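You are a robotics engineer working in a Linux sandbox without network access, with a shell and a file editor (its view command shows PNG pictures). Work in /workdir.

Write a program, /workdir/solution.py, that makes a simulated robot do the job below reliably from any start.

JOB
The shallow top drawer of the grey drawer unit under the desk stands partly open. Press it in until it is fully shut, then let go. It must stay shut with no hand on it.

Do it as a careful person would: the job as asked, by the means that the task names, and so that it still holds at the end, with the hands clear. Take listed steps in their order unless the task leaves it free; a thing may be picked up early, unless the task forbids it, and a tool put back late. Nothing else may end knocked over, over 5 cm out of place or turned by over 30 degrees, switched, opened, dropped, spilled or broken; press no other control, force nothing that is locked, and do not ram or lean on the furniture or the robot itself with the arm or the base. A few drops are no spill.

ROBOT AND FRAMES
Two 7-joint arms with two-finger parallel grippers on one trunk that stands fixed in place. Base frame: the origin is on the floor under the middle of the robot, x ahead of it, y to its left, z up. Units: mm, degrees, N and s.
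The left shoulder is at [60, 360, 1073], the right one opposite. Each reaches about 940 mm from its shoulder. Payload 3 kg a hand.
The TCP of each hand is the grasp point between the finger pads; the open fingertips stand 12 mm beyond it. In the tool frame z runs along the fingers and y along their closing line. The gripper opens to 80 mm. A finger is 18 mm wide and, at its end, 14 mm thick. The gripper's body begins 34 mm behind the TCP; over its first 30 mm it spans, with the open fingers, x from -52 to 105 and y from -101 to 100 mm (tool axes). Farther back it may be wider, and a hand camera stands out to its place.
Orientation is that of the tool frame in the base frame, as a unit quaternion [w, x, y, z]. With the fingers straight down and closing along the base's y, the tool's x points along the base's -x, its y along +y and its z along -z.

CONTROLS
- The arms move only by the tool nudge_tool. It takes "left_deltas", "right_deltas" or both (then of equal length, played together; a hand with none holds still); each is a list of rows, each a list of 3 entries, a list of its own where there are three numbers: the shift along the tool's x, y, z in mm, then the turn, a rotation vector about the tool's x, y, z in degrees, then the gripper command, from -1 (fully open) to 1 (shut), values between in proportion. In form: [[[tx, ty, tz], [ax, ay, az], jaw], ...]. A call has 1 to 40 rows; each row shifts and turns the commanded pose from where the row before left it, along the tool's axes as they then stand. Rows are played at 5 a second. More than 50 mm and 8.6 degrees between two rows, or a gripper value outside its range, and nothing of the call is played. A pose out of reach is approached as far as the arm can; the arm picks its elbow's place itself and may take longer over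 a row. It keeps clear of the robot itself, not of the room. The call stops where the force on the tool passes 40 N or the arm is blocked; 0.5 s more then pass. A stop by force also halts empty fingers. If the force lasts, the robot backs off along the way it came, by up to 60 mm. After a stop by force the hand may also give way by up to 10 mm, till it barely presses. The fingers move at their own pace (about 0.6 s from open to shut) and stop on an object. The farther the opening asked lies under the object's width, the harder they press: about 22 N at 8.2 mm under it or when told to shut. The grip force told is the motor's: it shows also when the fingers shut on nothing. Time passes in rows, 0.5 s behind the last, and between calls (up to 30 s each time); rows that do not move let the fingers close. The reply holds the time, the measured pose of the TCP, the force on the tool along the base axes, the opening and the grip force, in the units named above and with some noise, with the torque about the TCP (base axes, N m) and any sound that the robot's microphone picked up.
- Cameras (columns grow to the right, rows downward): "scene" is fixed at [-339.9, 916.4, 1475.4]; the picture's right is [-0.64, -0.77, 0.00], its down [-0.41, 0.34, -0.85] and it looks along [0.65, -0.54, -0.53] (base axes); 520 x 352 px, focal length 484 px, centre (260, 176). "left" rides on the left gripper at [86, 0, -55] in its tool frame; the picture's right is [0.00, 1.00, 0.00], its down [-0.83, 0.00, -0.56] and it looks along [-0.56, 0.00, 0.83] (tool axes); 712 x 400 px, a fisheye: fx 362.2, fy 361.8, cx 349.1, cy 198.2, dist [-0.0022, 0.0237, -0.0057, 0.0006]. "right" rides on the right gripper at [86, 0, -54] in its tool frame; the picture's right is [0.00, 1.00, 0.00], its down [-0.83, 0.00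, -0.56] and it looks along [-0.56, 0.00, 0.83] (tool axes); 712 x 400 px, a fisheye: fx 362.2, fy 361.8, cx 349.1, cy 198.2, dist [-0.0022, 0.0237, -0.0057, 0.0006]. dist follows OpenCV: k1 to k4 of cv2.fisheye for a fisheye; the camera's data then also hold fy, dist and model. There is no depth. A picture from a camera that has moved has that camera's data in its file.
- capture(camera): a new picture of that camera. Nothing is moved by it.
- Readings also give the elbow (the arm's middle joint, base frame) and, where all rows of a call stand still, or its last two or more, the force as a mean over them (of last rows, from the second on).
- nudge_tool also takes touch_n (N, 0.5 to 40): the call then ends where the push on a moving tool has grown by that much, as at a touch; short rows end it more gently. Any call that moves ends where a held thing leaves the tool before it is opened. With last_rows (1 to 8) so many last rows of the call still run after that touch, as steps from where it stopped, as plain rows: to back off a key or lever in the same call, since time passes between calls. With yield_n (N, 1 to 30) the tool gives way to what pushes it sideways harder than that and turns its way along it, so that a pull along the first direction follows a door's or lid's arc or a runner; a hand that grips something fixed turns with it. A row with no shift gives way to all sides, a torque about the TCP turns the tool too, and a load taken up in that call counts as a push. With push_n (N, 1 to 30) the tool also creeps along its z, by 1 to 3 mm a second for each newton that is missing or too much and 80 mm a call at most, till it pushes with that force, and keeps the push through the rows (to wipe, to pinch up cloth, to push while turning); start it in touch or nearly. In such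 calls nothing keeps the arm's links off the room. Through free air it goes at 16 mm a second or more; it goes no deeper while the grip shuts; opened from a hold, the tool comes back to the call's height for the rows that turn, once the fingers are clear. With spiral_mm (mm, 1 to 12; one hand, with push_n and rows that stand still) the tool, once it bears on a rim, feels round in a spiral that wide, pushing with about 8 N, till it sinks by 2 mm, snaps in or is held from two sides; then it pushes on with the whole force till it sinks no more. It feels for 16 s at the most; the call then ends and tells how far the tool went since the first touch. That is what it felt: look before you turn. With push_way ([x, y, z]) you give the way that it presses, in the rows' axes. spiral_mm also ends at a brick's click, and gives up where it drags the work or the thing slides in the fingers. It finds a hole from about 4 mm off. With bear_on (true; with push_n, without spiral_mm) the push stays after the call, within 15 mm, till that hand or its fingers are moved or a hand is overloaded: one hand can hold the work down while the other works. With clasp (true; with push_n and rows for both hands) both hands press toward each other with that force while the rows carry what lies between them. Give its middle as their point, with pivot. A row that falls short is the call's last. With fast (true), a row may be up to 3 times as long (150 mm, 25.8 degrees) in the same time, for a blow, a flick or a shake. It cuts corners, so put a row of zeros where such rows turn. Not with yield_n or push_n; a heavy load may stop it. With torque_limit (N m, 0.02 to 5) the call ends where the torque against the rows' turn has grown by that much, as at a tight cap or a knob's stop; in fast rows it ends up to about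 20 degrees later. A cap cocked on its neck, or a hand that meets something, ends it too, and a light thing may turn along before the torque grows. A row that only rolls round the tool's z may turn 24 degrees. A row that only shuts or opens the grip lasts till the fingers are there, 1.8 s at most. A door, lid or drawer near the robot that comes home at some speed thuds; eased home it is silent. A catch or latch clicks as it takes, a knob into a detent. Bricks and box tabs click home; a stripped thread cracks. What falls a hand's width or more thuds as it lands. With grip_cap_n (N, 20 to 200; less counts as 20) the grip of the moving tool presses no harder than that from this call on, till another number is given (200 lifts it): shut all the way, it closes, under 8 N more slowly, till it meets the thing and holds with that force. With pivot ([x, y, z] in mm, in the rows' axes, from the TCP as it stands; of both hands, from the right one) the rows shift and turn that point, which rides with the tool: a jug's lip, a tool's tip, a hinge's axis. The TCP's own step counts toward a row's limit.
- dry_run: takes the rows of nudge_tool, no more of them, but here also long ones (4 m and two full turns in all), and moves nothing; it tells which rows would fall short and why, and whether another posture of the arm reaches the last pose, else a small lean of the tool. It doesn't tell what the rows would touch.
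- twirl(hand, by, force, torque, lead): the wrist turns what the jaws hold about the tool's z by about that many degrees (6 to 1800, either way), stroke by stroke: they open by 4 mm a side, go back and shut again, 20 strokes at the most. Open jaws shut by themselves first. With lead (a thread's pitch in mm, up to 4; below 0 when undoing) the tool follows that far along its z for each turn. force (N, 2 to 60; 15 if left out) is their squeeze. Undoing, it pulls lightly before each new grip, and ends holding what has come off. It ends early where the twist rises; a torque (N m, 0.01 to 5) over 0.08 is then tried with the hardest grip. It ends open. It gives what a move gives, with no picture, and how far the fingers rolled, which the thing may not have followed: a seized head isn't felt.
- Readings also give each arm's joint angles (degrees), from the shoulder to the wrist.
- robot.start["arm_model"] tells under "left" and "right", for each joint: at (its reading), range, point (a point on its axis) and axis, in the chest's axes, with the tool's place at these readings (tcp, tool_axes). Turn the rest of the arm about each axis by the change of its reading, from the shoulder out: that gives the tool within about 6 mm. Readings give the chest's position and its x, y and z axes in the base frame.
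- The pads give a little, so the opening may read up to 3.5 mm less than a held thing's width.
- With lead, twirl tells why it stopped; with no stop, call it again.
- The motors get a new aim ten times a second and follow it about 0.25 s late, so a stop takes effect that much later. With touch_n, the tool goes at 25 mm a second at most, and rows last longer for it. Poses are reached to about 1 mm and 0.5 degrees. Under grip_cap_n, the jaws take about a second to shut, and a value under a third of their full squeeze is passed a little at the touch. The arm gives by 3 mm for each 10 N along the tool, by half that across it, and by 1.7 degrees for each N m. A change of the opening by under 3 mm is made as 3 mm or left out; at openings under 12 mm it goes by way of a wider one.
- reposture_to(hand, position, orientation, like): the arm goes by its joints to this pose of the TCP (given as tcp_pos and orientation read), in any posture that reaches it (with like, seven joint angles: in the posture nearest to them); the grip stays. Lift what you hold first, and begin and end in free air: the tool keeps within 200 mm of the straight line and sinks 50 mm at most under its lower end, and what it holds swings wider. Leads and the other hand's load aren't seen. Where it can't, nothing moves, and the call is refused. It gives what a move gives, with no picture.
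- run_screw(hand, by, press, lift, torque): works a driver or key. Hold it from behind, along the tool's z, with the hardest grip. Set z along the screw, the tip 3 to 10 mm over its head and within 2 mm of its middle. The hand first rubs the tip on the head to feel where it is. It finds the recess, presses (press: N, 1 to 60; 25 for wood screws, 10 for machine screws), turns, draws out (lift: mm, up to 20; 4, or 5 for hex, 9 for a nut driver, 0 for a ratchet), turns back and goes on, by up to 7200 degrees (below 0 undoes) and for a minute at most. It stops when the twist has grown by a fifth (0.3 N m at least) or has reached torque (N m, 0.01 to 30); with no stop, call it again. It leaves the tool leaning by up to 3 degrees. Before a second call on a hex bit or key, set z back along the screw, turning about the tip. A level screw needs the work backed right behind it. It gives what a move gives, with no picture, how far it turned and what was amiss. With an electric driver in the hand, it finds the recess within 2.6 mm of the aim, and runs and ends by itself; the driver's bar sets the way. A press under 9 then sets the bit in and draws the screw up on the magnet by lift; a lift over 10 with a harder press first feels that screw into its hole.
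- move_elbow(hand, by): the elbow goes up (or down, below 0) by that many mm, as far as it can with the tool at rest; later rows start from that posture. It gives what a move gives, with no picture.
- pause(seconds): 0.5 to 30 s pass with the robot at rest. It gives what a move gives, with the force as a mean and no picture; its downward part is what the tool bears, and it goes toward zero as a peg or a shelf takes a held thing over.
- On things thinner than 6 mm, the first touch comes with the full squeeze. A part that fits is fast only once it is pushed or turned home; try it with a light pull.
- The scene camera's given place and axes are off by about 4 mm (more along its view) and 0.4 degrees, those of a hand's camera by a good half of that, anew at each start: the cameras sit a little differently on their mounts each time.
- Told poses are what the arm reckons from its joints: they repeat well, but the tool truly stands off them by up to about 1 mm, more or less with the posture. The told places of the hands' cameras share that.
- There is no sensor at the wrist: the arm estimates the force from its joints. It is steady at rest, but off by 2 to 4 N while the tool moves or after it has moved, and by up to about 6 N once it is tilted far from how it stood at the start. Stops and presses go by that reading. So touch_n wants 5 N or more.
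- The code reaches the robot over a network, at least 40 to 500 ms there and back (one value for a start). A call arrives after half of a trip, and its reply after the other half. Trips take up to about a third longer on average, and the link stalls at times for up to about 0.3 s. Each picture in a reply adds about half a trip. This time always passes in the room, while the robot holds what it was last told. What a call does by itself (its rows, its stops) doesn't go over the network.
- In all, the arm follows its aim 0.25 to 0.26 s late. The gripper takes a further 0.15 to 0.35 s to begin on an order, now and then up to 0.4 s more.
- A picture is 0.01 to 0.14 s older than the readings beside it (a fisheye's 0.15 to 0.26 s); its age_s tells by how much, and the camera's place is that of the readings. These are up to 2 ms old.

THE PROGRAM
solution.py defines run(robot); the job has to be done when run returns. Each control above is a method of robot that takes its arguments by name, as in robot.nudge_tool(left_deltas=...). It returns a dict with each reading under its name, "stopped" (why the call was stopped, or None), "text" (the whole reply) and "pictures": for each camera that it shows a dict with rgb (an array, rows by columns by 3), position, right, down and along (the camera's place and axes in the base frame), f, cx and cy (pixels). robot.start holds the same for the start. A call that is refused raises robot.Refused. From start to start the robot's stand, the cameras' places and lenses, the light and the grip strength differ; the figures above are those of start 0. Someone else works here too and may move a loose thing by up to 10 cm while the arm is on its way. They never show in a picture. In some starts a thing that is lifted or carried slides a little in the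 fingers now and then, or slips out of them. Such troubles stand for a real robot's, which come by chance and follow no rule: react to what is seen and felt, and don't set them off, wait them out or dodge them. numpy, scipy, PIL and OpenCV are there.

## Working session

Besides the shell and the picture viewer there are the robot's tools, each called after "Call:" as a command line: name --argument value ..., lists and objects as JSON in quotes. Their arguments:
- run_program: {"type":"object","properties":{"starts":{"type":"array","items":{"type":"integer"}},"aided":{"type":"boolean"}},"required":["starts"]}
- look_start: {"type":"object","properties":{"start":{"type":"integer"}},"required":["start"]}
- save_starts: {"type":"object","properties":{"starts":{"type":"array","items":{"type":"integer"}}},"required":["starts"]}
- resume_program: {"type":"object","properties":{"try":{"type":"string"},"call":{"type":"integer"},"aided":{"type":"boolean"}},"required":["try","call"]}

Start 0 reads:
t: 0.0
left_tcp_pos: [533.4, 276.2, 812.2]
left_orientation: [0.001, 0.001, 1.0, 0.0]
left_force: [0.0, 0.0, 0.0]
left_wrist_torque: [0.0, 0.0, 0.0]
left_opening: 80.0
left_grip_force: 0.1
left_joint angles: [7.5, 18.2, 2.3, 140.6, -1.9, 21.1, 11.3]
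left_elbow: [235.0, 334.1, 1347.0]
right_tcp_pos: [499.4, -190.0, 799.5]
right_orientation: [-0.001, 0.0, 1.0, 0.0]
right_force: [0.0, 0.0, 0.0]
right_wrist_torque: [0.0, 0.0, 0.0]
right_opening: 80.0
right_grip_force: 0.1
right_joint angles: [15.6, 19.4, 4.7, 142.0, -4.8, 18.8, 24.6]
right_elbow: [234.2, -304.0, 1344.0]
chest position: [0.1, -0.1, 1072.9]
chest axes: [[1.0, 0.0, 0.0], [0.0, 1.0, 0.0], [0.0, 0.0, 1.0]]
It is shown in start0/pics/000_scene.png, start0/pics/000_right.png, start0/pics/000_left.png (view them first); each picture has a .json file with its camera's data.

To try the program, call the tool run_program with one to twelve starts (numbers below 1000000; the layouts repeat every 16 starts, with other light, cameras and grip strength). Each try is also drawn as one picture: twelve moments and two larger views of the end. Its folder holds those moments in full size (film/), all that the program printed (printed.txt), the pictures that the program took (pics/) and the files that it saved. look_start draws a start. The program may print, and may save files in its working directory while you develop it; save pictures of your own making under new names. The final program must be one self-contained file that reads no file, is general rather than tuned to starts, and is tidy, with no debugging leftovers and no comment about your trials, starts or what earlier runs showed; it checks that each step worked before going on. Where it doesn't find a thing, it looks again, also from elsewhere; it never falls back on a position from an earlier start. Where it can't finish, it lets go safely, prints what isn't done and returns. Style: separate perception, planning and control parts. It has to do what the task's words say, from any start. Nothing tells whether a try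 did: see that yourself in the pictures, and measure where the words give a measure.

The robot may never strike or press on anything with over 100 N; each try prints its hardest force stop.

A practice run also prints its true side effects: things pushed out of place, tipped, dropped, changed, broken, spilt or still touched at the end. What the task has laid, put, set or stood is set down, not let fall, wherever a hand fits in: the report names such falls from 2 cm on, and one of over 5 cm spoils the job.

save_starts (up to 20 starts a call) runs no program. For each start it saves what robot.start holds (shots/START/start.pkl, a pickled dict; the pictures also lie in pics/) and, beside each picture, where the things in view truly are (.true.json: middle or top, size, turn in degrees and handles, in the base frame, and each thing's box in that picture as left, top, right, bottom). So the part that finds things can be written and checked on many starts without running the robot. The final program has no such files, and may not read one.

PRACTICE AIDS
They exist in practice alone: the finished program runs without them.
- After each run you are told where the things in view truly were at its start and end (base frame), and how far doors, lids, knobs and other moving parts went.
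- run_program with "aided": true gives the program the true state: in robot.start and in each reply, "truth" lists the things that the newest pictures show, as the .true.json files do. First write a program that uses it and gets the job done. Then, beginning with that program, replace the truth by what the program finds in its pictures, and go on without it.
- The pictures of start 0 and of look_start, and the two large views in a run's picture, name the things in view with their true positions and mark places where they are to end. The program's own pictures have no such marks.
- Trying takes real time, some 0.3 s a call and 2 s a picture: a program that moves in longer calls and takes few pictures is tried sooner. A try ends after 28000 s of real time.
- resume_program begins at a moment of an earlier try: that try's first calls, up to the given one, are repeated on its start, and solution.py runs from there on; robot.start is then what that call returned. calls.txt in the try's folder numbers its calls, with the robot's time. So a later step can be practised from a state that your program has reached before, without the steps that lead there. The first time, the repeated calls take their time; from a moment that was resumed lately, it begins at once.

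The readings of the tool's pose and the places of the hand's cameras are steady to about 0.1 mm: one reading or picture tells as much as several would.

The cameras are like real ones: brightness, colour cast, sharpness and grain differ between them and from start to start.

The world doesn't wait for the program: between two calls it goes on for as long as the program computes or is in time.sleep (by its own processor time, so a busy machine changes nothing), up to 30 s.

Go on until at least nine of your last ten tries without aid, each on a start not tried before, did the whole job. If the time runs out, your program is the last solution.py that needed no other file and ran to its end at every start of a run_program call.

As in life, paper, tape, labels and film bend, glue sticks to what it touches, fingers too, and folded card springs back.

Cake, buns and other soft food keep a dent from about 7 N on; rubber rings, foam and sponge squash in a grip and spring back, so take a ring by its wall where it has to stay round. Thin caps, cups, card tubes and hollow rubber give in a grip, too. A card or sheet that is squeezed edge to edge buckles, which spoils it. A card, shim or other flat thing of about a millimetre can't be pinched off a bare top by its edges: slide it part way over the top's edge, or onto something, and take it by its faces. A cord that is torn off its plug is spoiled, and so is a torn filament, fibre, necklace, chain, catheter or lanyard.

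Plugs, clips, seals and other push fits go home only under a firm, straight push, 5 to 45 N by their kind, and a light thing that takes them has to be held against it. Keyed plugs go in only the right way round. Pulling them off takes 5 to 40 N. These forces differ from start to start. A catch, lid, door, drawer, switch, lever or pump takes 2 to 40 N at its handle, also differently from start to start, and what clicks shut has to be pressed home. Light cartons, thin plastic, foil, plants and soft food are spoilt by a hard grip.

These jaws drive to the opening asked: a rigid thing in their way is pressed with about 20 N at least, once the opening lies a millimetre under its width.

```bash
cd /workdir; ls -laR . | head -50; cat start0/pics/*.json
```

```text
.:
total 16
drwxr-xr-x  4 agent agent 4096 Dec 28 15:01 .
drwxr-xr-x 22 root  root  4096 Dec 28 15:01 ..
drwxr-xr-x  2 agent agent 4096 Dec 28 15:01 pics
drwxr-xr-x  3 agent agent 4096 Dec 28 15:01 start0

./pics:
total 8
drwxr-xr-x 2 agent agent 4096 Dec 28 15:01 .
drwxr-xr-x 4 agent agent 4096 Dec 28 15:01 ..

./start0:
total 12
drwxr-xr-x 3 agent agent 4096 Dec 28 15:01 .
drwxr-xr-x 4 agent agent 4096 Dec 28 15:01 ..
drwxr-xr-x 2 agent agent 4096 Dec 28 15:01 pics

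./start0/pics:
total 900
drwxr-xr-x 2 agent agent   4096 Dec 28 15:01 .
drwxr-xr-x 3 agent agent   4096 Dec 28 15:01 ..
-rw-r--r-- 1 agent agent    271 Jan  1  1970 000_left.json
-rw-r--r-- 1 agent agent 336565 Jan  1  1970 000_left.png
-rw-r--r-- 1 agent agent    269 Jan  1  1970 000_right.json
-rw-r--r-- 1 agent agent 270707 Jan  1  1970 000_right.png
-rw-r--r-- 1 agent agent    197 Jan  1  1970 000_scene.json
-rw-r--r-- 1 agent agent 283492 Jan  1  1970 000_scene.png
{"position": [448.0, 276.6, 866.7], "right": [-0.0001, 1.0, -0.0008], "down": [0.8259, 0.0006, 0.5638], "along": [0.5638, -0.0006, -0.8259], "f": 362.2, "cx": 349.1, "cy": 198.2, "fy": 361.8, "dist": [-0.0022, 0.0237, -0.0057, 0.0006], "model": "fisheye", "age_s": 0.248}{"position": [414.6, -189.8, 854.7], "right": [-0.0021, 1.0, -0.0006], "down": [0.827, 0.0021, 0.5621], "along": [0.5621, 0.0007, -0.827], "f": 362.2, "cx": 349.1, "cy": 198.2, "fy": 361.8, "dist": [-0.0022, 0.0237, -0.0057, 0.0006], "model": "fisheye", "age_s": 0.211}{"position": [-339.9, 916.4, 1475.4], "right": [-0.6375, -0.7704, 0.0], "down": [-0.4084, 0.3379, -0.848], "along": [0.6533, -0.5406, -0.5301], "f": 483.6, "cx": 260.0, "cy": 176.0, "age_s": 0.035}
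```

View /workdir/start0/pics/000_scene.png

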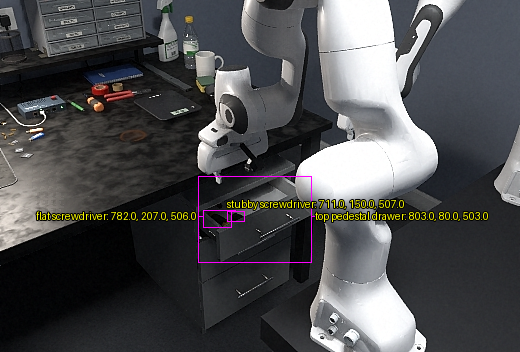

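View /workdir/start0/pics/000_right.png

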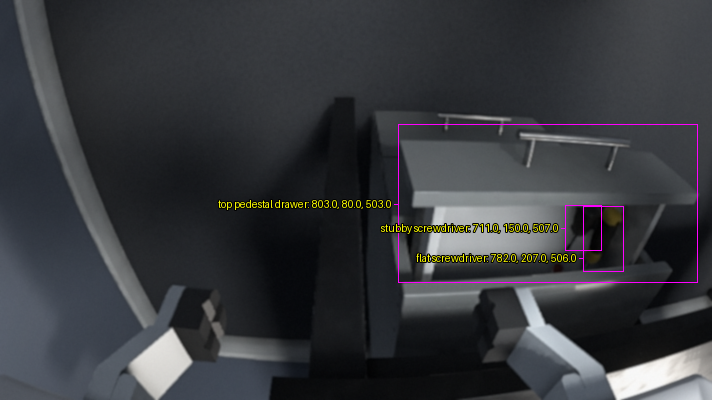

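View /workdir/start0/pics/000_left.png

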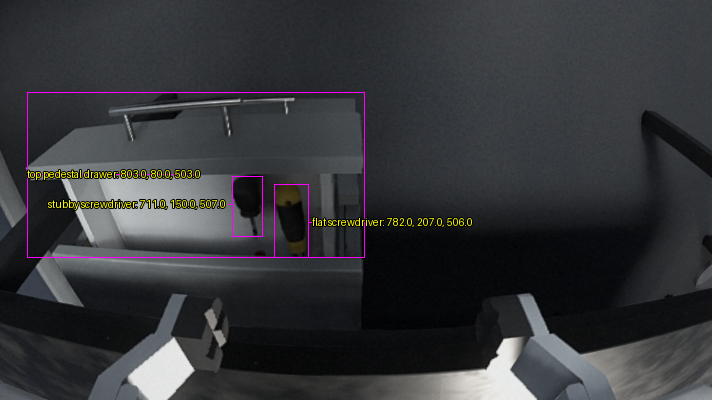

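Call:
save_starts --starts '[0,1,2,3,4,5,6,7,8,9,10,11,12,13,14,15]'

```text
shots/0: start.pkl, pics/000_scene.true.json, pics/000_right.true.json, pics/000_left.true.json
shots/1: start.pkl, pics/000_scene.true.json, pics/000_right.true.json, pics/000_left.true.json
shots/2: start.pkl, pics/000_scene.true.json, pics/000_right.true.json, pics/000_left.true.json
shots/3: start.pkl, pics/000_scene.true.json, pics/000_right.true.json, pics/000_left.true.json
shots/4: start.pkl, pics/000_scene.true.json, pics/000_right.true.json, pics/000_left.true.json
shots/5: start.pkl, pics/000_scene.true.json, pics/000_right.true.json, pics/000_left.true.json
shots/6: start.pkl, pics/000_scene.true.json, pics/000_right.true.json, pics/000_left.true.json
shots/7: start.pkl, pics/000_scene.true.json, pics/000_right.true.json, pics/000_left.true.json
shots/8: start.pkl, pics/000_scene.true.json, pics/000_right.true.json, pics/000_left.true.json
shots/9: start.pkl, pics/000_scene.true.json, pics/000_right.true.json, pics/000_left.true.json
shots/10: start.pkl, pics/000_scene.true.json, pics/000_right.true.json, pics/000_left.true.json
shots/11: start.pkl, pics/000_scene.true.json, pics/000_right.true.json, pics/000_left.true.json
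shots/12: start.pkl, pics/000_scene.true.json, pics/000_right.true.json, pics/000_left.true.json
shots/13: start.pkl, pics/000_scene.true.json, pics/000_right.true.json, pics/000_left.true.json
shots/14: start.pkl, pics/000_scene.true.json, pics/000_right.true.json, pics/000_left.true.json
shots/15: start.pkl, pics/000_scene.true.json, pics/000_right.true.json, pics/000_left.true.json
```

```bash
cd /workdir; ls -R shots/0; cat shots/0/pics/*.true.json; echo; python3 -c "
import pickle
d=pickle.load(open('shots/0/start.pkl','rb'))
for k,v in d.items():
    if k=='pictures':
        for c,p in v.items(): print(c,{a:(b.shape if a=='rgb' else b) for a,b in p.items()})
    else: print(k,repr(v))
"; nproc; python3 -c "import cv2,scipy,numpy;print(cv2.__version__,scipy.__version__,numpy.__version__)"; python3 -c "import matplotlib"
```

```text
shots/0:
pics
start.pkl

shots/0/pics:
000_left.json
000_left.png
000_left.true.json
000_right.json
000_right.png
000_right.true.json
000_scene.json
000_scene.png
000_scene.true.json
{"time_s": 0.0, "things": [{"name": "top pedestal drawer", "centre": [803.0, 80.0, 503.0], "handles": [[562.0, 80.0, 516.0]], "moves": "slides", "axis": [-1.0, 0.0, 0.0], "now": 120.0, "shut_open": [0.0, 455.0], "box": [27, 92, 364, 257]}, {"name": "stubby screwdriver", "centre": [711.0, 150.0, 507.0], "size": [95.0, 36.0, 33.0], "yaw": -1.0, "tilt": 0, "foot_top_z": [490.0, 523.0], "handles": [[685.0, 150.0, 506.0]], "box": [232, 176, 262, 236]}, {"name": "flat screwdriver", "centre": [782.0, 207.0, 506.0], "size": [214.0, 34.0, 31.0], "yaw": 4.0, "tilt": 0, "foot_top_z": [490.0, 521.0], "handles": [[722.0, 203.0, 505.0]], "box": [274, 184, 308, 257]}]}{"time_s": 0.0, "things": [{"name": "top pedestal drawer", "centre": [803.0, 80.0, 503.0], "handles": [[562.0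, 80.0, 516.0]], "moves": "slides", "axis": [-1.0, 0.0, 0.0], "now": 120.0, "shut_open": [0.0, 455.0], "box": [398, 124, 697, 282]}, {"name": "stubby screwdriver", "centre": [711.0, 150.0, 507.0], "size": [95.0, 36.0, 33.0], "yaw": -1.0, "tilt": 0, "foot_top_z": [490.0, 523.0], "handles": [[685.0, 150.0, 506.0]], "box": [565, 205, 601, 250]}, {"name": "flat screwdriver", "centre": [782.0, 207.0, 506.0], "size": [214.0, 34.0, 31.0], "yaw": 4.0, "tilt": 0, "foot_top_z": [490.0, 521.0], "handles": [[722.0, 203.0, 505.0]], "box": [583, 206, 623, 271]}]}{"time_s": 0.0, "things": [{"name": "top pedestal drawer", "centre": [803.0, 80.0, 503.0], "handles": [[562.0, 80.0, 516.0]], "moves": "slides", "axis": [-1.0, 0.0, 0.0], "now": 120.0, "shut_open": [0.0, 455.0], "box": [198, 176, 311, 262]}, {"name": "stubby screwdriver", "centre": [711.0, 150.0, 507.0], "size": [95.0, 36.0, 33.0], "yaw": -1.0, "tilt": 0, "foot_top_z": [490.0, 523.0], "handles": [[685.0, 150.0, 506.0]], "box": [227, 211, 244, 221]}, {"name": "flat screwdriver", "centre": [782.0, 207.0, 506.0], "size": [214.0, 34.0, 31.0], "yaw": 4.0, "tilt": 0, "foot_top_z": [490.0, 521.0], "handles": [[722.0, 203.0, 505.0]], "box": [203, 210, 231, 227]}]}
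stopped None
text 't: 0.0\nleft_tcp_pos: [533.4, 276.2, 812.2]\nleft_orientation: [0.001, 0.001, 1.0, 0.0]\nleft_force: [0.0, 0.0, 0.0]\nleft_wrist_torque: [0.0, 0.0, 0.0]\nleft_opening: 80.0\nleft_grip_force: 0.1\nleft_joint angles: [7.5, 18.2, 2.3, 140.6, -1.9, 21.1, 11.3]\nleft_elbow: [235.0, 334.1, 1347.0]\nright_tcp_pos: [499.4, -190.0, 799.5]\nright_orientation: [-0.001, 0.0, 1.0, 0.0]\nright_force: [0.0, 0.0, 0.0]\nright_wrist_torque: [0.0, 0.0, 0.0]\nright_opening: 80.0\nright_grip_force: 0.1\nright_joint angles: [15.6, 19.4, 4.7, 142.0, -4.8, 18.8, 24.6]\nright_elbow: [234.2, -304.0, 1344.0]\nchest position: [0.1, -0.1, 1072.9]\nchest axes: [[1.0, 0.0, 0.0], [0.0, 1.0, 0.0], [0.0, 0.0, 1.0]]'
t 0.0
left_tcp_pos [533.4, 276.2, 812.2]
left_orientation [0.001, 0.001, 1.0, 0.0]
left_force [0.0, 0.0, 0.0]
left_wrist_torque [0.0, 0.0, 0.0]
left_opening 80.0
left_grip_force 0.1
left_joint angles [7.5, 18.2, 2.3, 140.6, -1.9, 21.1, 11.3]
left_elbow [235.0, 334.1, 1347.0]
right_tcp_pos [499.4, -190.0, 799.5]
right_orientation [-0.001, 0.0, 1.0, 0.0]
right_force [0.0, 0.0, 0.0]
right_wrist_torque [0.0, 0.0, 0.0]
right_opening 80.0
right_grip_force 0.1
right_joint angles [15.6, 19.4, 4.7, 142.0, -4.8, 18.8, 24.6]
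right_elbow [234.2, -304.0, 1344.0]
chest position [0.1, -0.1, 1072.9]
chest axes [[1.0, 0.0, 0.0], [0.0, 1.0, 0.0], [0.0, 0.0, 1.0]]
scene {'position': array([-339.9,  916.4, 1475.4]), 'right': array([-0.6375, -0.7704,  0.    ]), 'down': array([-0.4084,  0.3379, -0.848 ]), 'along': array([ 0.6533, -0.5406, -0.5301]), 'f': 483.6, 'cx': 260.0, 'cy': 176.0, 'age_s': 0.035, 'rgb': (352, 520, 3)}
right {'position': array([ 414.6, -189.8,  854.7]), 'right': array([-2.1e-03,  1.0e+00, -6.0e-04]), 'down': array([0.827 , 0.0021, 0.5621]), 'along': array([ 5.621e-01,  7.000e-04, -8.270e-01]), 'f': 362.2, 'cx': 349.1, 'cy': 198.2, 'fy': 361.8, 'dist': array([-0.0022,  0.0237, -0.0057,  0.0006]), 'model': 'fisheye', 'age_s': 0.211, 'rgb': (400, 712, 3)}
left {'position': array([448. , 276.6, 866.7]), 'right': array([-1.e-04,  1.e+00, -8.e-04]), 'down': array([8.259e-01, 6.000e-04, 5.638e-01]), 'along': array([ 5.638e-01, -6.000e-04, -8.259e-01]), 'f': 362.2, 'cx': 349.1, 'cy': 198.2, 'fy': 361.8, 'dist': array([-0.0022,  0.0237, -0.0057,  0.0006]), 'model': 'fisheye', 'age_s': 0.248, 'rgb': (400, 712, 3)}
arm_model {'left': {'at': [7.49, 18.22, 2.25, 140.63, -1.94, 21.11, 11.33], 'range': [[-164.0, 164.0], [-99.0, 99.0], [-164.0, 164.0], [6.0, 174.0], [-164.0, 164.0], [-33.0, 179.0], [-209.0, 119.0]], 'point': [[60.0, 360.0, 0.0], [60.0, 360.0, 0.0], [158.0, 347.1, 300.2], [235.2, 333.7, 274.4], [447.0, 293.6, -53.9], [447.0, 293.6, -53.9], [533.4, 276.1, -160.8]], 'axis': [[0.0, 0.0, -1.0], [0.1304, 0.9915, 0.0], [-0.31, 0.0408, -0.9499], [0.1674, 0.9858, -0.0123], [-0.354, 0.0717, 0.9325], [0.1984, 0.9801, -0.0001], [-0.0011, 0.0003, 1.0]], 'slides': [False, False, False, False, False, False, False], 'tcp': [533.5, 276.1, -260.8], 'tool_axes': [[-1.0, 0.0019, -0.0011], [0.0019, 1.0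, -0.0003], [0.0011, -0.0003, -1.0]]}, 'right': {'at': [15.63, 19.36, 4.69, 142.01, -4.8, 18.8, 24.61], 'range': [[-164.0, 164.0], [-99.0, 99.0], [-164.0, 164.0], [6.0, 174.0], [-164.0, 164.0], [-33.0, 179.0], [-209.0, 119.0]], 'point': [[60.0, -360.0, 0.0], [60.0, -360.0, 0.0], [160.9, -331.8, 298.1], [233.8, -304.4, 270.9], [419.6, -226.8, -66.3], [419.6, -226.8, -66.3], [499.5, -190.2, -173.4]], 'axis': [[0.0, 0.0, 1.0], [-0.2694, 0.963, 0.0], [0.3193, 0.0893, 0.9434], [-0.3428, 0.939, 0.0271], [0.2921, 0.134, -0.9469], [-0.4164, 0.9092, 0.0002], [-0.0009, -0.0002, -1.0]], 'slides': [False, False, False, False, False, False, False], 'tcp': [499.4, -190.2, -273.4], 'tool_axes': [[-1.0, 0.0001, 0.0009], [0.0001, 1.0, -0.0002], [-0.0009, -0.0002, -1.0]]}}
2
4.12.0 1.16.1 2.3.5Traceback (most recent call last):
  File "<string>", line 1, in <module>
    import matplotlib
ModuleNotFoundError: No module named 'matplotlib'
```

```bash
cd /workdir; python3 -c "
import pickle,json,numpy as np
from PIL import Image
for s in range(16):
    d=pickle.load(open(f'shots/{s}/start.pkl','rb'))
    print(s,d['left_tcp_pos'],d['right_tcp_pos'],d['left_orientation'],d['chest position'],d['pictures']['scene']['position'])
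    t=json.load(open(f'shots/{s}/pics/000_scene.true.json'))
    print('   ',json.dumps(t)[:900])
for c in ['scene','left','right']:
    ims=[pickle.load(open(f'shots/{s}/start.pkl','rb'))['pictures'][c]['rgb'] for s in range(16)]
    M=np.vstack([np.hstack(ims[i*4:i*4+4]) for i in range(4)])
    im=Image.fromarray(M); im.thumbnail((2080,2000)); im.save(f'pics/all_{c}.png')
"
```

```text
0 [533.4, 276.2, 812.2] [499.4, -190.0, 799.5] [0.001, 0.001, 1.0, 0.0] [0.1, -0.1, 1072.9] [-339.9  916.4 1475.4]
    {"time_s": 0.0, "things": [{"name": "top pedestal drawer", "centre": [803.0, 80.0, 503.0], "handles": [[562.0, 80.0, 516.0]], "moves": "slides", "axis": [-1.0, 0.0, 0.0], "now": 120.0, "shut_open": [0.0, 455.0], "box": [198, 176, 311, 262]}, {"name": "stubby screwdriver", "centre": [711.0, 150.0, 507.0], "size": [95.0, 36.0, 33.0], "yaw": -1.0, "tilt": 0, "foot_top_z": [490.0, 523.0], "handles": [[685.0, 150.0, 506.0]], "box": [227, 211, 244, 221]}, {"name": "flat screwdriver", "centre": [782.0, 207.0, 506.0], "size": [214.0, 34.0, 31.0], "yaw": 4.0, "tilt": 0, "foot_top_z": [490.0, 521.0], "handles": [[722.0, 203.0, 505.0]], "box": [203, 210, 231, 227]}]}
1 [515.1, 403.8, 789.9] [558.5, -79.0, 722.9] [0.0, 0.0, 1.0, 0.0] [0.2, 0.0, 1072.9] [ 179.1  707.8 1040.4]
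    {"time_s": 0.0, "things": [{"name": "top pedestal drawer", "centre": [753.0, 130.0, 503.0], "handles": [[512.0, 130.0, 516.0]], "moves": "slides", "axis": [-1.0, 0.0, 0.0], "now": 120.0, "shut_open": [0.0, 455.0], "box": [80, 186, 277, 352]}, {"name": "stubby screwdriver", "centre": [661.0, 200.0, 507.0], "size": [95.0, 36.0, 33.0], "yaw": -1.0, "tilt": 0, "foot_top_z": [490.0, 523.0], "handles": [[635.0, 200.0, 506.0]], "box": [130, 268, 174, 290]}, {"name": "flat screwdriver", "centre": [732.0, 257.0, 506.0], "size": [214.0, 34.0, 31.0], "yaw": 4.0, "tilt": 0, "foot_top_z": [490.0, 521.0], "handles": [[672.0, 253.0, 505.0]], "box": [88, 277, 152, 303]}, {"name": "marker pen", "centre": [812.0, 200.0, 499.0], "size": [135.0, 20.0, 18.0], "yaw": 3.0, "tilt": 0, "foot_top_z": [490.0, 508.0], "box": [106, 260, 119, 269]}]}
2 [587.5, 299.6, 808.0] [467.8, -129.1, 754.5] [0.0, 0.002, 1.0, 0.0] [-0.0, -0.0, 1073.1] [132.8 683.9 802.4]
    {"time_s": 0.0, "things": [{"name": "top pedestal drawer", "centre": [803.0, 30.0, 503.0], "handles": [[562.0, 30.0, 516.0]], "moves": "slides", "axis": [-1.0, 0.0, 0.0], "now": 120.0, "shut_open": [0.0, 455.0], "box": [88, 216, 293, 352]}, {"name": "stubby screwdriver", "centre": [711.0, 100.0, 507.0], "size": [95.0, 36.0, 33.0], "yaw": -1.0, "tilt": 0, "foot_top_z": [490.0, 523.0], "handles": [[685.0, 100.0, 506.0]]}, {"name": "flat screwdriver", "centre": [782.0, 156.0, 506.0], "size": [214.0, 34.0, 31.0], "yaw": 4.0, "tilt": 0, "foot_top_z": [490.0, 521.0], "handles": [[722.0, 153.0, 505.0]]}]}
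3 [602.4, 297.6, 793.0] [585.4, -214.5, 735.5] [0.0, 0.0, 1.0, 0.0] [-0.0, 0.1, 1073.0] [232.  677.5 866.2]
    {"time_s": 0.0, "things": [{"name": "top pedestal drawer", "centre": [803.0, 80.0, 503.0], "handles": [[562.0, 80.0, 516.0]], "moves": "slides", "axis": [-1.0, 0.0, 0.0], "now": 120.0, "shut_open": [0.0, 455.0], "box": [49, 209, 271, 352]}, {"name": "stubby screwdriver", "centre": [711.0, 150.0, 507.0], "size": [95.0, 36.0, 33.0], "yaw": -1.0, "tilt": 0, "foot_top_z": [490.0, 523.0], "handles": [[685.0, 150.0, 506.0]], "box": [108, 283, 145, 298]}, {"name": "flat screwdriver", "centre": [782.0, 206.0, 506.0], "size": [214.0, 34.0, 31.0], "yaw": 4.0, "tilt": 0, "foot_top_z": [490.0, 521.0], "handles": [[722.0, 203.0, 505.0]], "box": [76, 292, 124, 304]}, {"name": "marker pen", "centre": [862.0, 150.0, 499.0], "size": [135.0, 20.0, 18.0], "yaw": 3.0, "tilt": 0, "foot_top_z": [490.0, 508.0], "box": [63, 275, 96, 290]}]}
4 [491.2, 393.6, 707.2] [470.0, -117.8, 705.1] [0.0, -0.001, 1.0, 0.0] [-0.0, 0.1, 1073.0] [332.9 834.  836.3]
    {"time_s": 0.0, "things": [{"name": "top pedestal drawer", "centre": [753.0, 130.0, 503.0], "handles": [[512.0, 130.0, 516.0]], "moves": "slides", "axis": [-1.0, 0.0, 0.0], "now": 120.0, "shut_open": [0.0, 455.0], "box": [72, 208, 259, 352]}, {"name": "stubby screwdriver", "centre": [661.0, 200.0, 507.0], "size": [95.0, 36.0, 33.0], "yaw": -1.0, "tilt": 0, "foot_top_z": [490.0, 523.0], "handles": [[635.0, 200.0, 506.0]], "box": [111, 284, 167, 302]}, {"name": "flat screwdriver", "centre": [732.0, 257.0, 506.0], "size": [214.0, 34.0, 31.0], "yaw": 4.0, "tilt": 0, "foot_top_z": [490.0, 521.0], "handles": [[672.0, 253.0, 505.0]]}, {"name": "marker pen", "centre": [812.0, 200.0, 499.0], "size": [135.0, 20.0, 18.0], "yaw": 3.0, "tilt": 0, "foot_top_z":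 [490.0, 508.0], "box": [75, 287, 93, 295]}]}
5 [606.7, 289.1, 733.1] [566.1, -255.2, 798.3] [0.0, 0.001, 1.0, 0.0] [-0.1, -0.1, 1073.1] [ 188.3  542.5 1054.4]
    {"time_s": 0.0, "things": [{"name": "top pedestal drawer", "centre": [803.0, 30.0, 503.0], "handles": [[562.0, 30.0, 516.0]], "moves": "slides", "axis": [-1.0, 0.0, 0.0], "now": 120.0, "shut_open": [0.0, 455.0], "box": [88, 204, 301, 352]}, {"name": "stubby screwdriver", "centre": [711.0, 100.0, 507.0], "size": [95.0, 36.0, 33.0], "yaw": -1.0, "tilt": 0, "foot_top_z": [490.0, 523.0], "handles": [[685.0, 100.0, 506.0]], "box": [144, 282, 184, 304]}, {"name": "flat screwdriver", "centre": [782.0, 157.0, 506.0], "size": [214.0, 34.0, 31.0], "yaw": 4.0, "tilt": 0, "foot_top_z": [490.0, 521.0], "handles": [[722.0, 153.0, 505.0]], "box": [98, 287, 159, 319]}, {"name": "marker pen", "centre": [862.0, 100.0, 499.0], "size": [135.0, 20.0, 18.0], "yaw": 3.0, "tilt": 0, "foot_top_z": [490.0, 508.0], "box": [120, 270, 134, 280]}]}
6 [563.2, 366.2, 781.1] [472.1, -111.6, 707.4] [0.0, 0.0, 1.0, 0.0] [-0.0, -0.1, 1072.9] [-150.6  896.9  984.2]
    {"time_s": 0.0, "things": [{"name": "top pedestal drawer", "centre": [803.0, 80.0, 503.0], "handles": [[562.0, 80.0, 516.0]], "moves": "slides", "axis": [-1.0, 0.0, 0.0], "now": 120.0, "shut_open": [0.0, 455.0], "box": [162, 199, 311, 293]}, {"name": "stubby screwdriver", "centre": [711.0, 150.0, 507.0], "size": [95.0, 36.0, 33.0], "yaw": -1.0, "tilt": 0, "foot_top_z": [490.0, 523.0], "handles": [[685.0, 150.0, 506.0]]}, {"name": "flat screwdriver", "centre": [782.0, 206.0, 506.0], "size": [214.0, 34.0, 31.0], "yaw": 4.0, "tilt": 0, "foot_top_z": [490.0, 521.0], "handles": [[722.0, 203.0, 505.0]]}]}
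7 [595.4, 360.5, 812.0] [474.7, -99.9, 715.0] [0.0, -0.002, 1.0, 0.0] [0.0, 0.0, 1072.9] [  5.6 593.7 940.4]
    {"time_s": 0.0, "things": [{"name": "top pedestal drawer", "centre": [753.0, 130.0, 503.0], "handles": [[512.0, 130.0, 516.0]], "moves": "slides", "axis": [-1.0, 0.0, 0.0], "now": 120.0, "shut_open": [0.0, 455.0], "box": [130, 205, 360, 352]}, {"name": "flat screwdriver", "centre": [732.0, 257.0, 506.0], "size": [214.0, 34.0, 31.0], "yaw": 4.0, "tilt": 0, "foot_top_z": [490.0, 521.0], "handles": [[672.0, 253.0, 505.0]], "box": [141, 254, 187, 279]}, {"name": "stubby screwdriver", "centre": [661.0, 200.0, 507.0], "size": [95.0, 36.0, 33.0], "yaw": -1.0, "tilt": 0, "foot_top_z": [490.0, 523.0], "handles": [[635.0, 200.0, 506.0]], "box": [192, 262, 210, 268]}, {"name": "marker pen", "centre": [812.0, 200.0, 499.0], "size": [135.0, 20.0, 18.0], "yaw": 3.0, "tilt": 0, "foot_top_z": [490.0, 508.0], "box": [162, 244, 186, 260]}]}
8 [613.0, 242.7, 720.7] [555.3, -231.4, 735.0] [0.001, 0.0, 1.0, 0.0] [0.0, 0.0, 1073.0] [ 170.8  515.4 1039.7]
    {"time_s": 0.0, "things": [{"name": "top pedestal drawer", "centre": [803.0, 30.0, 503.0], "handles": [[562.0, 30.0, 516.0]], "moves": "slides", "axis": [-1.0, 0.0, 0.0], "now": 120.0, "shut_open": [0.0, 455.0], "box": [76, 188, 295, 352]}, {"name": "stubby screwdriver", "centre": [711.0, 100.0, 507.0], "size": [95.0, 36.0, 33.0], "yaw": -1.0, "tilt": 0, "foot_top_z": [490.0, 523.0], "handles": [[685.0, 100.0, 506.0]], "box": [135, 265, 174, 285]}, {"name": "flat screwdriver", "centre": [782.0, 156.0, 506.0], "size": [214.0, 34.0, 31.0], "yaw": 4.0, "tilt": 0, "foot_top_z": [490.0, 521.0], "handles": [[722.0, 153.0, 505.0]], "box": [88, 269, 148, 301]}, {"name": "marker pen", "centre": [862.0, 100.0, 499.0], "size": [135.0, 20.0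, 18.0], "yaw": 3.0, "tilt": 0, "foot_top_z": [490.0, 508.0], "box": [111, 251, 126, 262]}]}
9 [603.4, 295.6, 782.1] [531.2, -181.9, 721.8] [0.0, 0.0, 1.0, 0.0] [0.1, 0.0, 1072.8] [ 171.2  535.  1077.1]
    {"time_s": 0.0, "things": [{"name": "top pedestal drawer", "centre": [803.0, 80.0, 503.0], "handles": [[562.0, 80.0, 516.0]], "moves": "slides", "axis": [-1.0, 0.0, 0.0], "now": 120.0, "shut_open": [0.0, 455.0], "box": [84, 181, 304, 352]}, {"name": "stubby screwdriver", "centre": [711.0, 150.0, 507.0], "size": [95.0, 36.0, 33.0], "yaw": -1.0, "tilt": 0, "foot_top_z": [490.0, 523.0], "handles": [[685.0, 150.0, 506.0]], "box": [143, 259, 182, 282]}, {"name": "flat screwdriver", "centre": [782.0, 207.0, 506.0], "size": [214.0, 34.0, 31.0], "yaw": 4.0, "tilt": 0, "foot_top_z": [490.0, 521.0], "handles": [[722.0, 203.0, 505.0]], "box": [99, 264, 156, 299]}, {"name": "marker pen", "centre": [862.0, 150.0, 499.0], "size": [135.0, 20.0, 18.0], "yaw": 3.0, "tilt": 0, "foot_top_z": [490.0, 508.0], "box": [122, 246, 135, 256]}]}
10 [568.8, 357.2, 793.4] [475.8, -94.0, 712.6] [0.0, 0.0, 1.0, 0.0] [-0.0, -0.0, 1072.9] [-785.8 1164.9 1763.2]
    {"time_s": 0.0, "things": [{"name": "top pedestal drawer", "centre": [753.0, 130.0, 503.0], "handles": [[512.0, 130.0, 516.0]], "moves": "slides", "axis": [-1.0, 0.0, 0.0], "now": 120.0, "shut_open": [0.0, 455.0], "box": [200, 182, 277, 243]}, {"name": "stubby screwdriver", "centre": [661.0, 200.0, 507.0], "size": [95.0, 36.0, 33.0], "yaw": -1.0, "tilt": 0, "foot_top_z": [490.0, 523.0], "handles": [[635.0, 200.0, 506.0]], "box": [222, 206, 234, 213]}, {"name": "flat screwdriver", "centre": [732.0, 257.0, 506.0], "size": [214.0, 34.0, 31.0], "yaw": 4.0, "tilt": 0, "foot_top_z": [490.0, 521.0], "handles": [[672.0, 253.0, 505.0]], "box": [204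, 205, 225, 217]}, {"name": "marker pen", "centre": [812.0, 200.0, 499.0], "size": [135.0, 20.0, 18.0], "yaw": 3.0, "tilt": 0, "foot_top_z": [490.0, 508.0]}]}
11 [585.5, 328.7, 749.6] [640.0, -192.8, 709.4] [0.0, 0.001, 1.0, 0.0] [-0.0, 0.0, 1073.0] [ 253.5  641.8 1025.7]
    {"time_s": 0.0, "things": [{"name": "top pedestal drawer", "centre": [803.0, 30.0, 503.0], "handles": [[562.0, 30.0, 516.0]], "moves": "slides", "axis": [-1.0, 0.0, 0.0], "now": 120.0, "shut_open": [0.0, 455.0], "box": [93, 193, 283, 352]}, {"name": "flat screwdriver", "centre": [782.0, 156.0, 506.0], "size": [214.0, 34.0, 31.0], "yaw": 4.0, "tilt": 0, "foot_top_z": [490.0, 521.0], "handles": [[722.0, 153.0, 505.0]], "box": [107, 285, 164, 309]}, {"name": "stubby screwdriver", "centre": [711.0, 100.0, 507.0], "size": [95.0, 36.0, 33.0], "yaw": -1.0, "tilt": 0, "foot_top_z": [490.0, 523.0], "handles": [[685.0, 100.0, 506.0]], "box": [140, 275, 186, 298]}, {"name": "marker pen", "centre": [862.0, 100.0, 499.0], "size": [135.0, 20.0, 18.0], "yaw": 3.0, "tilt": 0, "foot_top_z": [490.0, 508.0], "box": [116, 269, 127, 278]}]}
12 [599.2, 302.8, 809.3] [503.8, -126.0, 731.1] [0.0, 0.0, 1.0, 0.0] [-0.0, -0.0, 1072.8] [206.3 720.6 823. ]
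    {"time_s": 0.0, "things": [{"name": "top pedestal drawer", "centre": [803.0, 80.0, 503.0], "handles": [[562.0, 80.0, 516.0]], "moves": "slides", "axis": [-1.0, 0.0, 0.0], "now": 120.0, "shut_open": [0.0, 455.0], "box": [62, 209, 274, 352]}, {"name": "stubby screwdriver", "centre": [711.0, 150.0, 507.0], "size": [95.0, 36.0, 33.0], "yaw": -1.0, "tilt": 0, "foot_top_z": [490.0, 523.0], "handles": [[685.0, 150.0, 506.0]]}, {"name": "flat screwdriver", "centre": [782.0, 207.0, 506.0], "size": [214.0, 34.0, 31.0], "yaw": 4.0, "tilt": 0, "foot_top_z": [490.0, 521.0], "handles": [[722.0, 203.0, 505.0]]}, {"name": "marker pen", "centre": [862.0, 150.0, 499.0], "size": [135.0, 20.0, 18.0], "yaw": 3.0, "tilt": 0, "foot_top_z": [490.0, 508.0], "box": [67, 269, 105, 282]}]}
13 [566.8, 339.4, 765.7] [594.0, -113.8, 732.7] [0.001, 0.0, 1.0, 0.0] [0.0, -0.2, 1073.0] [202.5 760.1 847. ]
    {"time_s": 0.0, "things": [{"name": "top pedestal drawer", "centre": [753.0, 130.0, 503.0], "handles": [[512.0, 130.0, 516.0]], "moves": "slides", "axis": [-1.0, 0.0, 0.0], "now": 120.0, "shut_open": [0.0, 455.0], "box": [53, 210, 265, 352]}, {"name": "stubby screwdriver", "centre": [661.0, 200.0, 507.0], "size": [95.0, 36.0, 33.0], "yaw": -1.0, "tilt": 0, "foot_top_z": [490.0, 523.0], "handles": [[635.0, 200.0, 506.0]], "box": [107, 282, 144, 296]}, {"name": "flat screwdriver", "centre": [732.0, 257.0, 506.0], "size": [214.0, 34.0, 31.0], "yaw": 4.0, "tilt": 0, "foot_top_z": [490.0, 521.0], "handles": [[672.0, 253.0, 505.0]], "box": [93, 293, 124, 300]}, {"name": "marker pen", "centre": [812.0, 200.0, 499.0], "size": [135.0, 20.0, 18.0], "yaw": 3.0, "tilt": 0, "foot_top_z": [490.0, 508.0], "box": [59, 277, 94, 291]}]}
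14 [594.0, 267.0, 746.8] [639.6, -247.5, 731.8] [0.0, 0.0, 1.0, 0.0] [0.1, -0.0, 1072.9] [ -85.1  704.9 1207.2]
    {"time_s": 0.0, "things": [{"name": "top pedestal drawer", "centre": [803.0, 30.0, 503.0], "handles": [[562.0, 30.0, 516.0]], "moves": "slides", "axis": [-1.0, 0.0, 0.0], "now": 120.0, "shut_open": [0.0, 455.0], "box": [192, 186, 350, 300]}, {"name": "stubby screwdriver", "centre": [711.0, 100.0, 507.0], "size": [95.0, 36.0, 33.0], "yaw": -1.0, "tilt": 0, "foot_top_z": [490.0, 523.0], "handles": [[685.0, 100.0, 506.0]], "box": [230, 232, 253, 244]}, {"name": "flat screwdriver", "centre": [782.0, 156.0, 506.0], "size": [214.0, 34.0, 31.0], "yaw": 4.0, "tilt": 0, "foot_top_z": [490.0, 521.0], "handles": [[722.0, 153.0, 505.0]], "box": [198, 230, 236, 251]}, {"name": "marker pen", "centre": [862.0, 100.0, 499.0], "size": [135.0, 20.0, 18.0], "yaw": 3.0, "tilt": 0, "foot_top_z": [490.0, 508.0], "box": [213, 221, 225, 229]}]}
15 [473.0, 268.0, 709.0] [576.6, -250.5, 764.9] [0.0, -0.001, 1.0, 0.0] [-0.0, 0.0, 1073.0] [ 184.3 -622.1  780.7]
    {"time_s": 0.0, "things": [{"name": "top pedestal drawer", "centre": [803.0, 30.0, 503.0], "handles": [[562.0, 30.0, 516.0]], "moves": "slides", "axis": [-1.0, 0.0, 0.0], "now": 120.0, "shut_open": [0.0, 455.0], "box": [238, 219, 447, 352]}, {"name": "stubby screwdriver", "centre": [711.0, 100.0, 507.0], "size": [95.0, 36.0, 33.0], "yaw": -1.0, "tilt": 0, "foot_top_z": [490.0, 523.0], "handles": [[685.0, 100.0, 506.0]]}, {"name": "flat screwdriver", "centre": [782.0, 156.0, 506.0], "size": [214.0, 34.0, 31.0], "yaw": 4.0, "tilt": 0, "foot_top_z": [490.0, 521.0], "handles": [[722.0, 153.0, 505.0]], "box": [315, 247, 373, 256]}]}
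```

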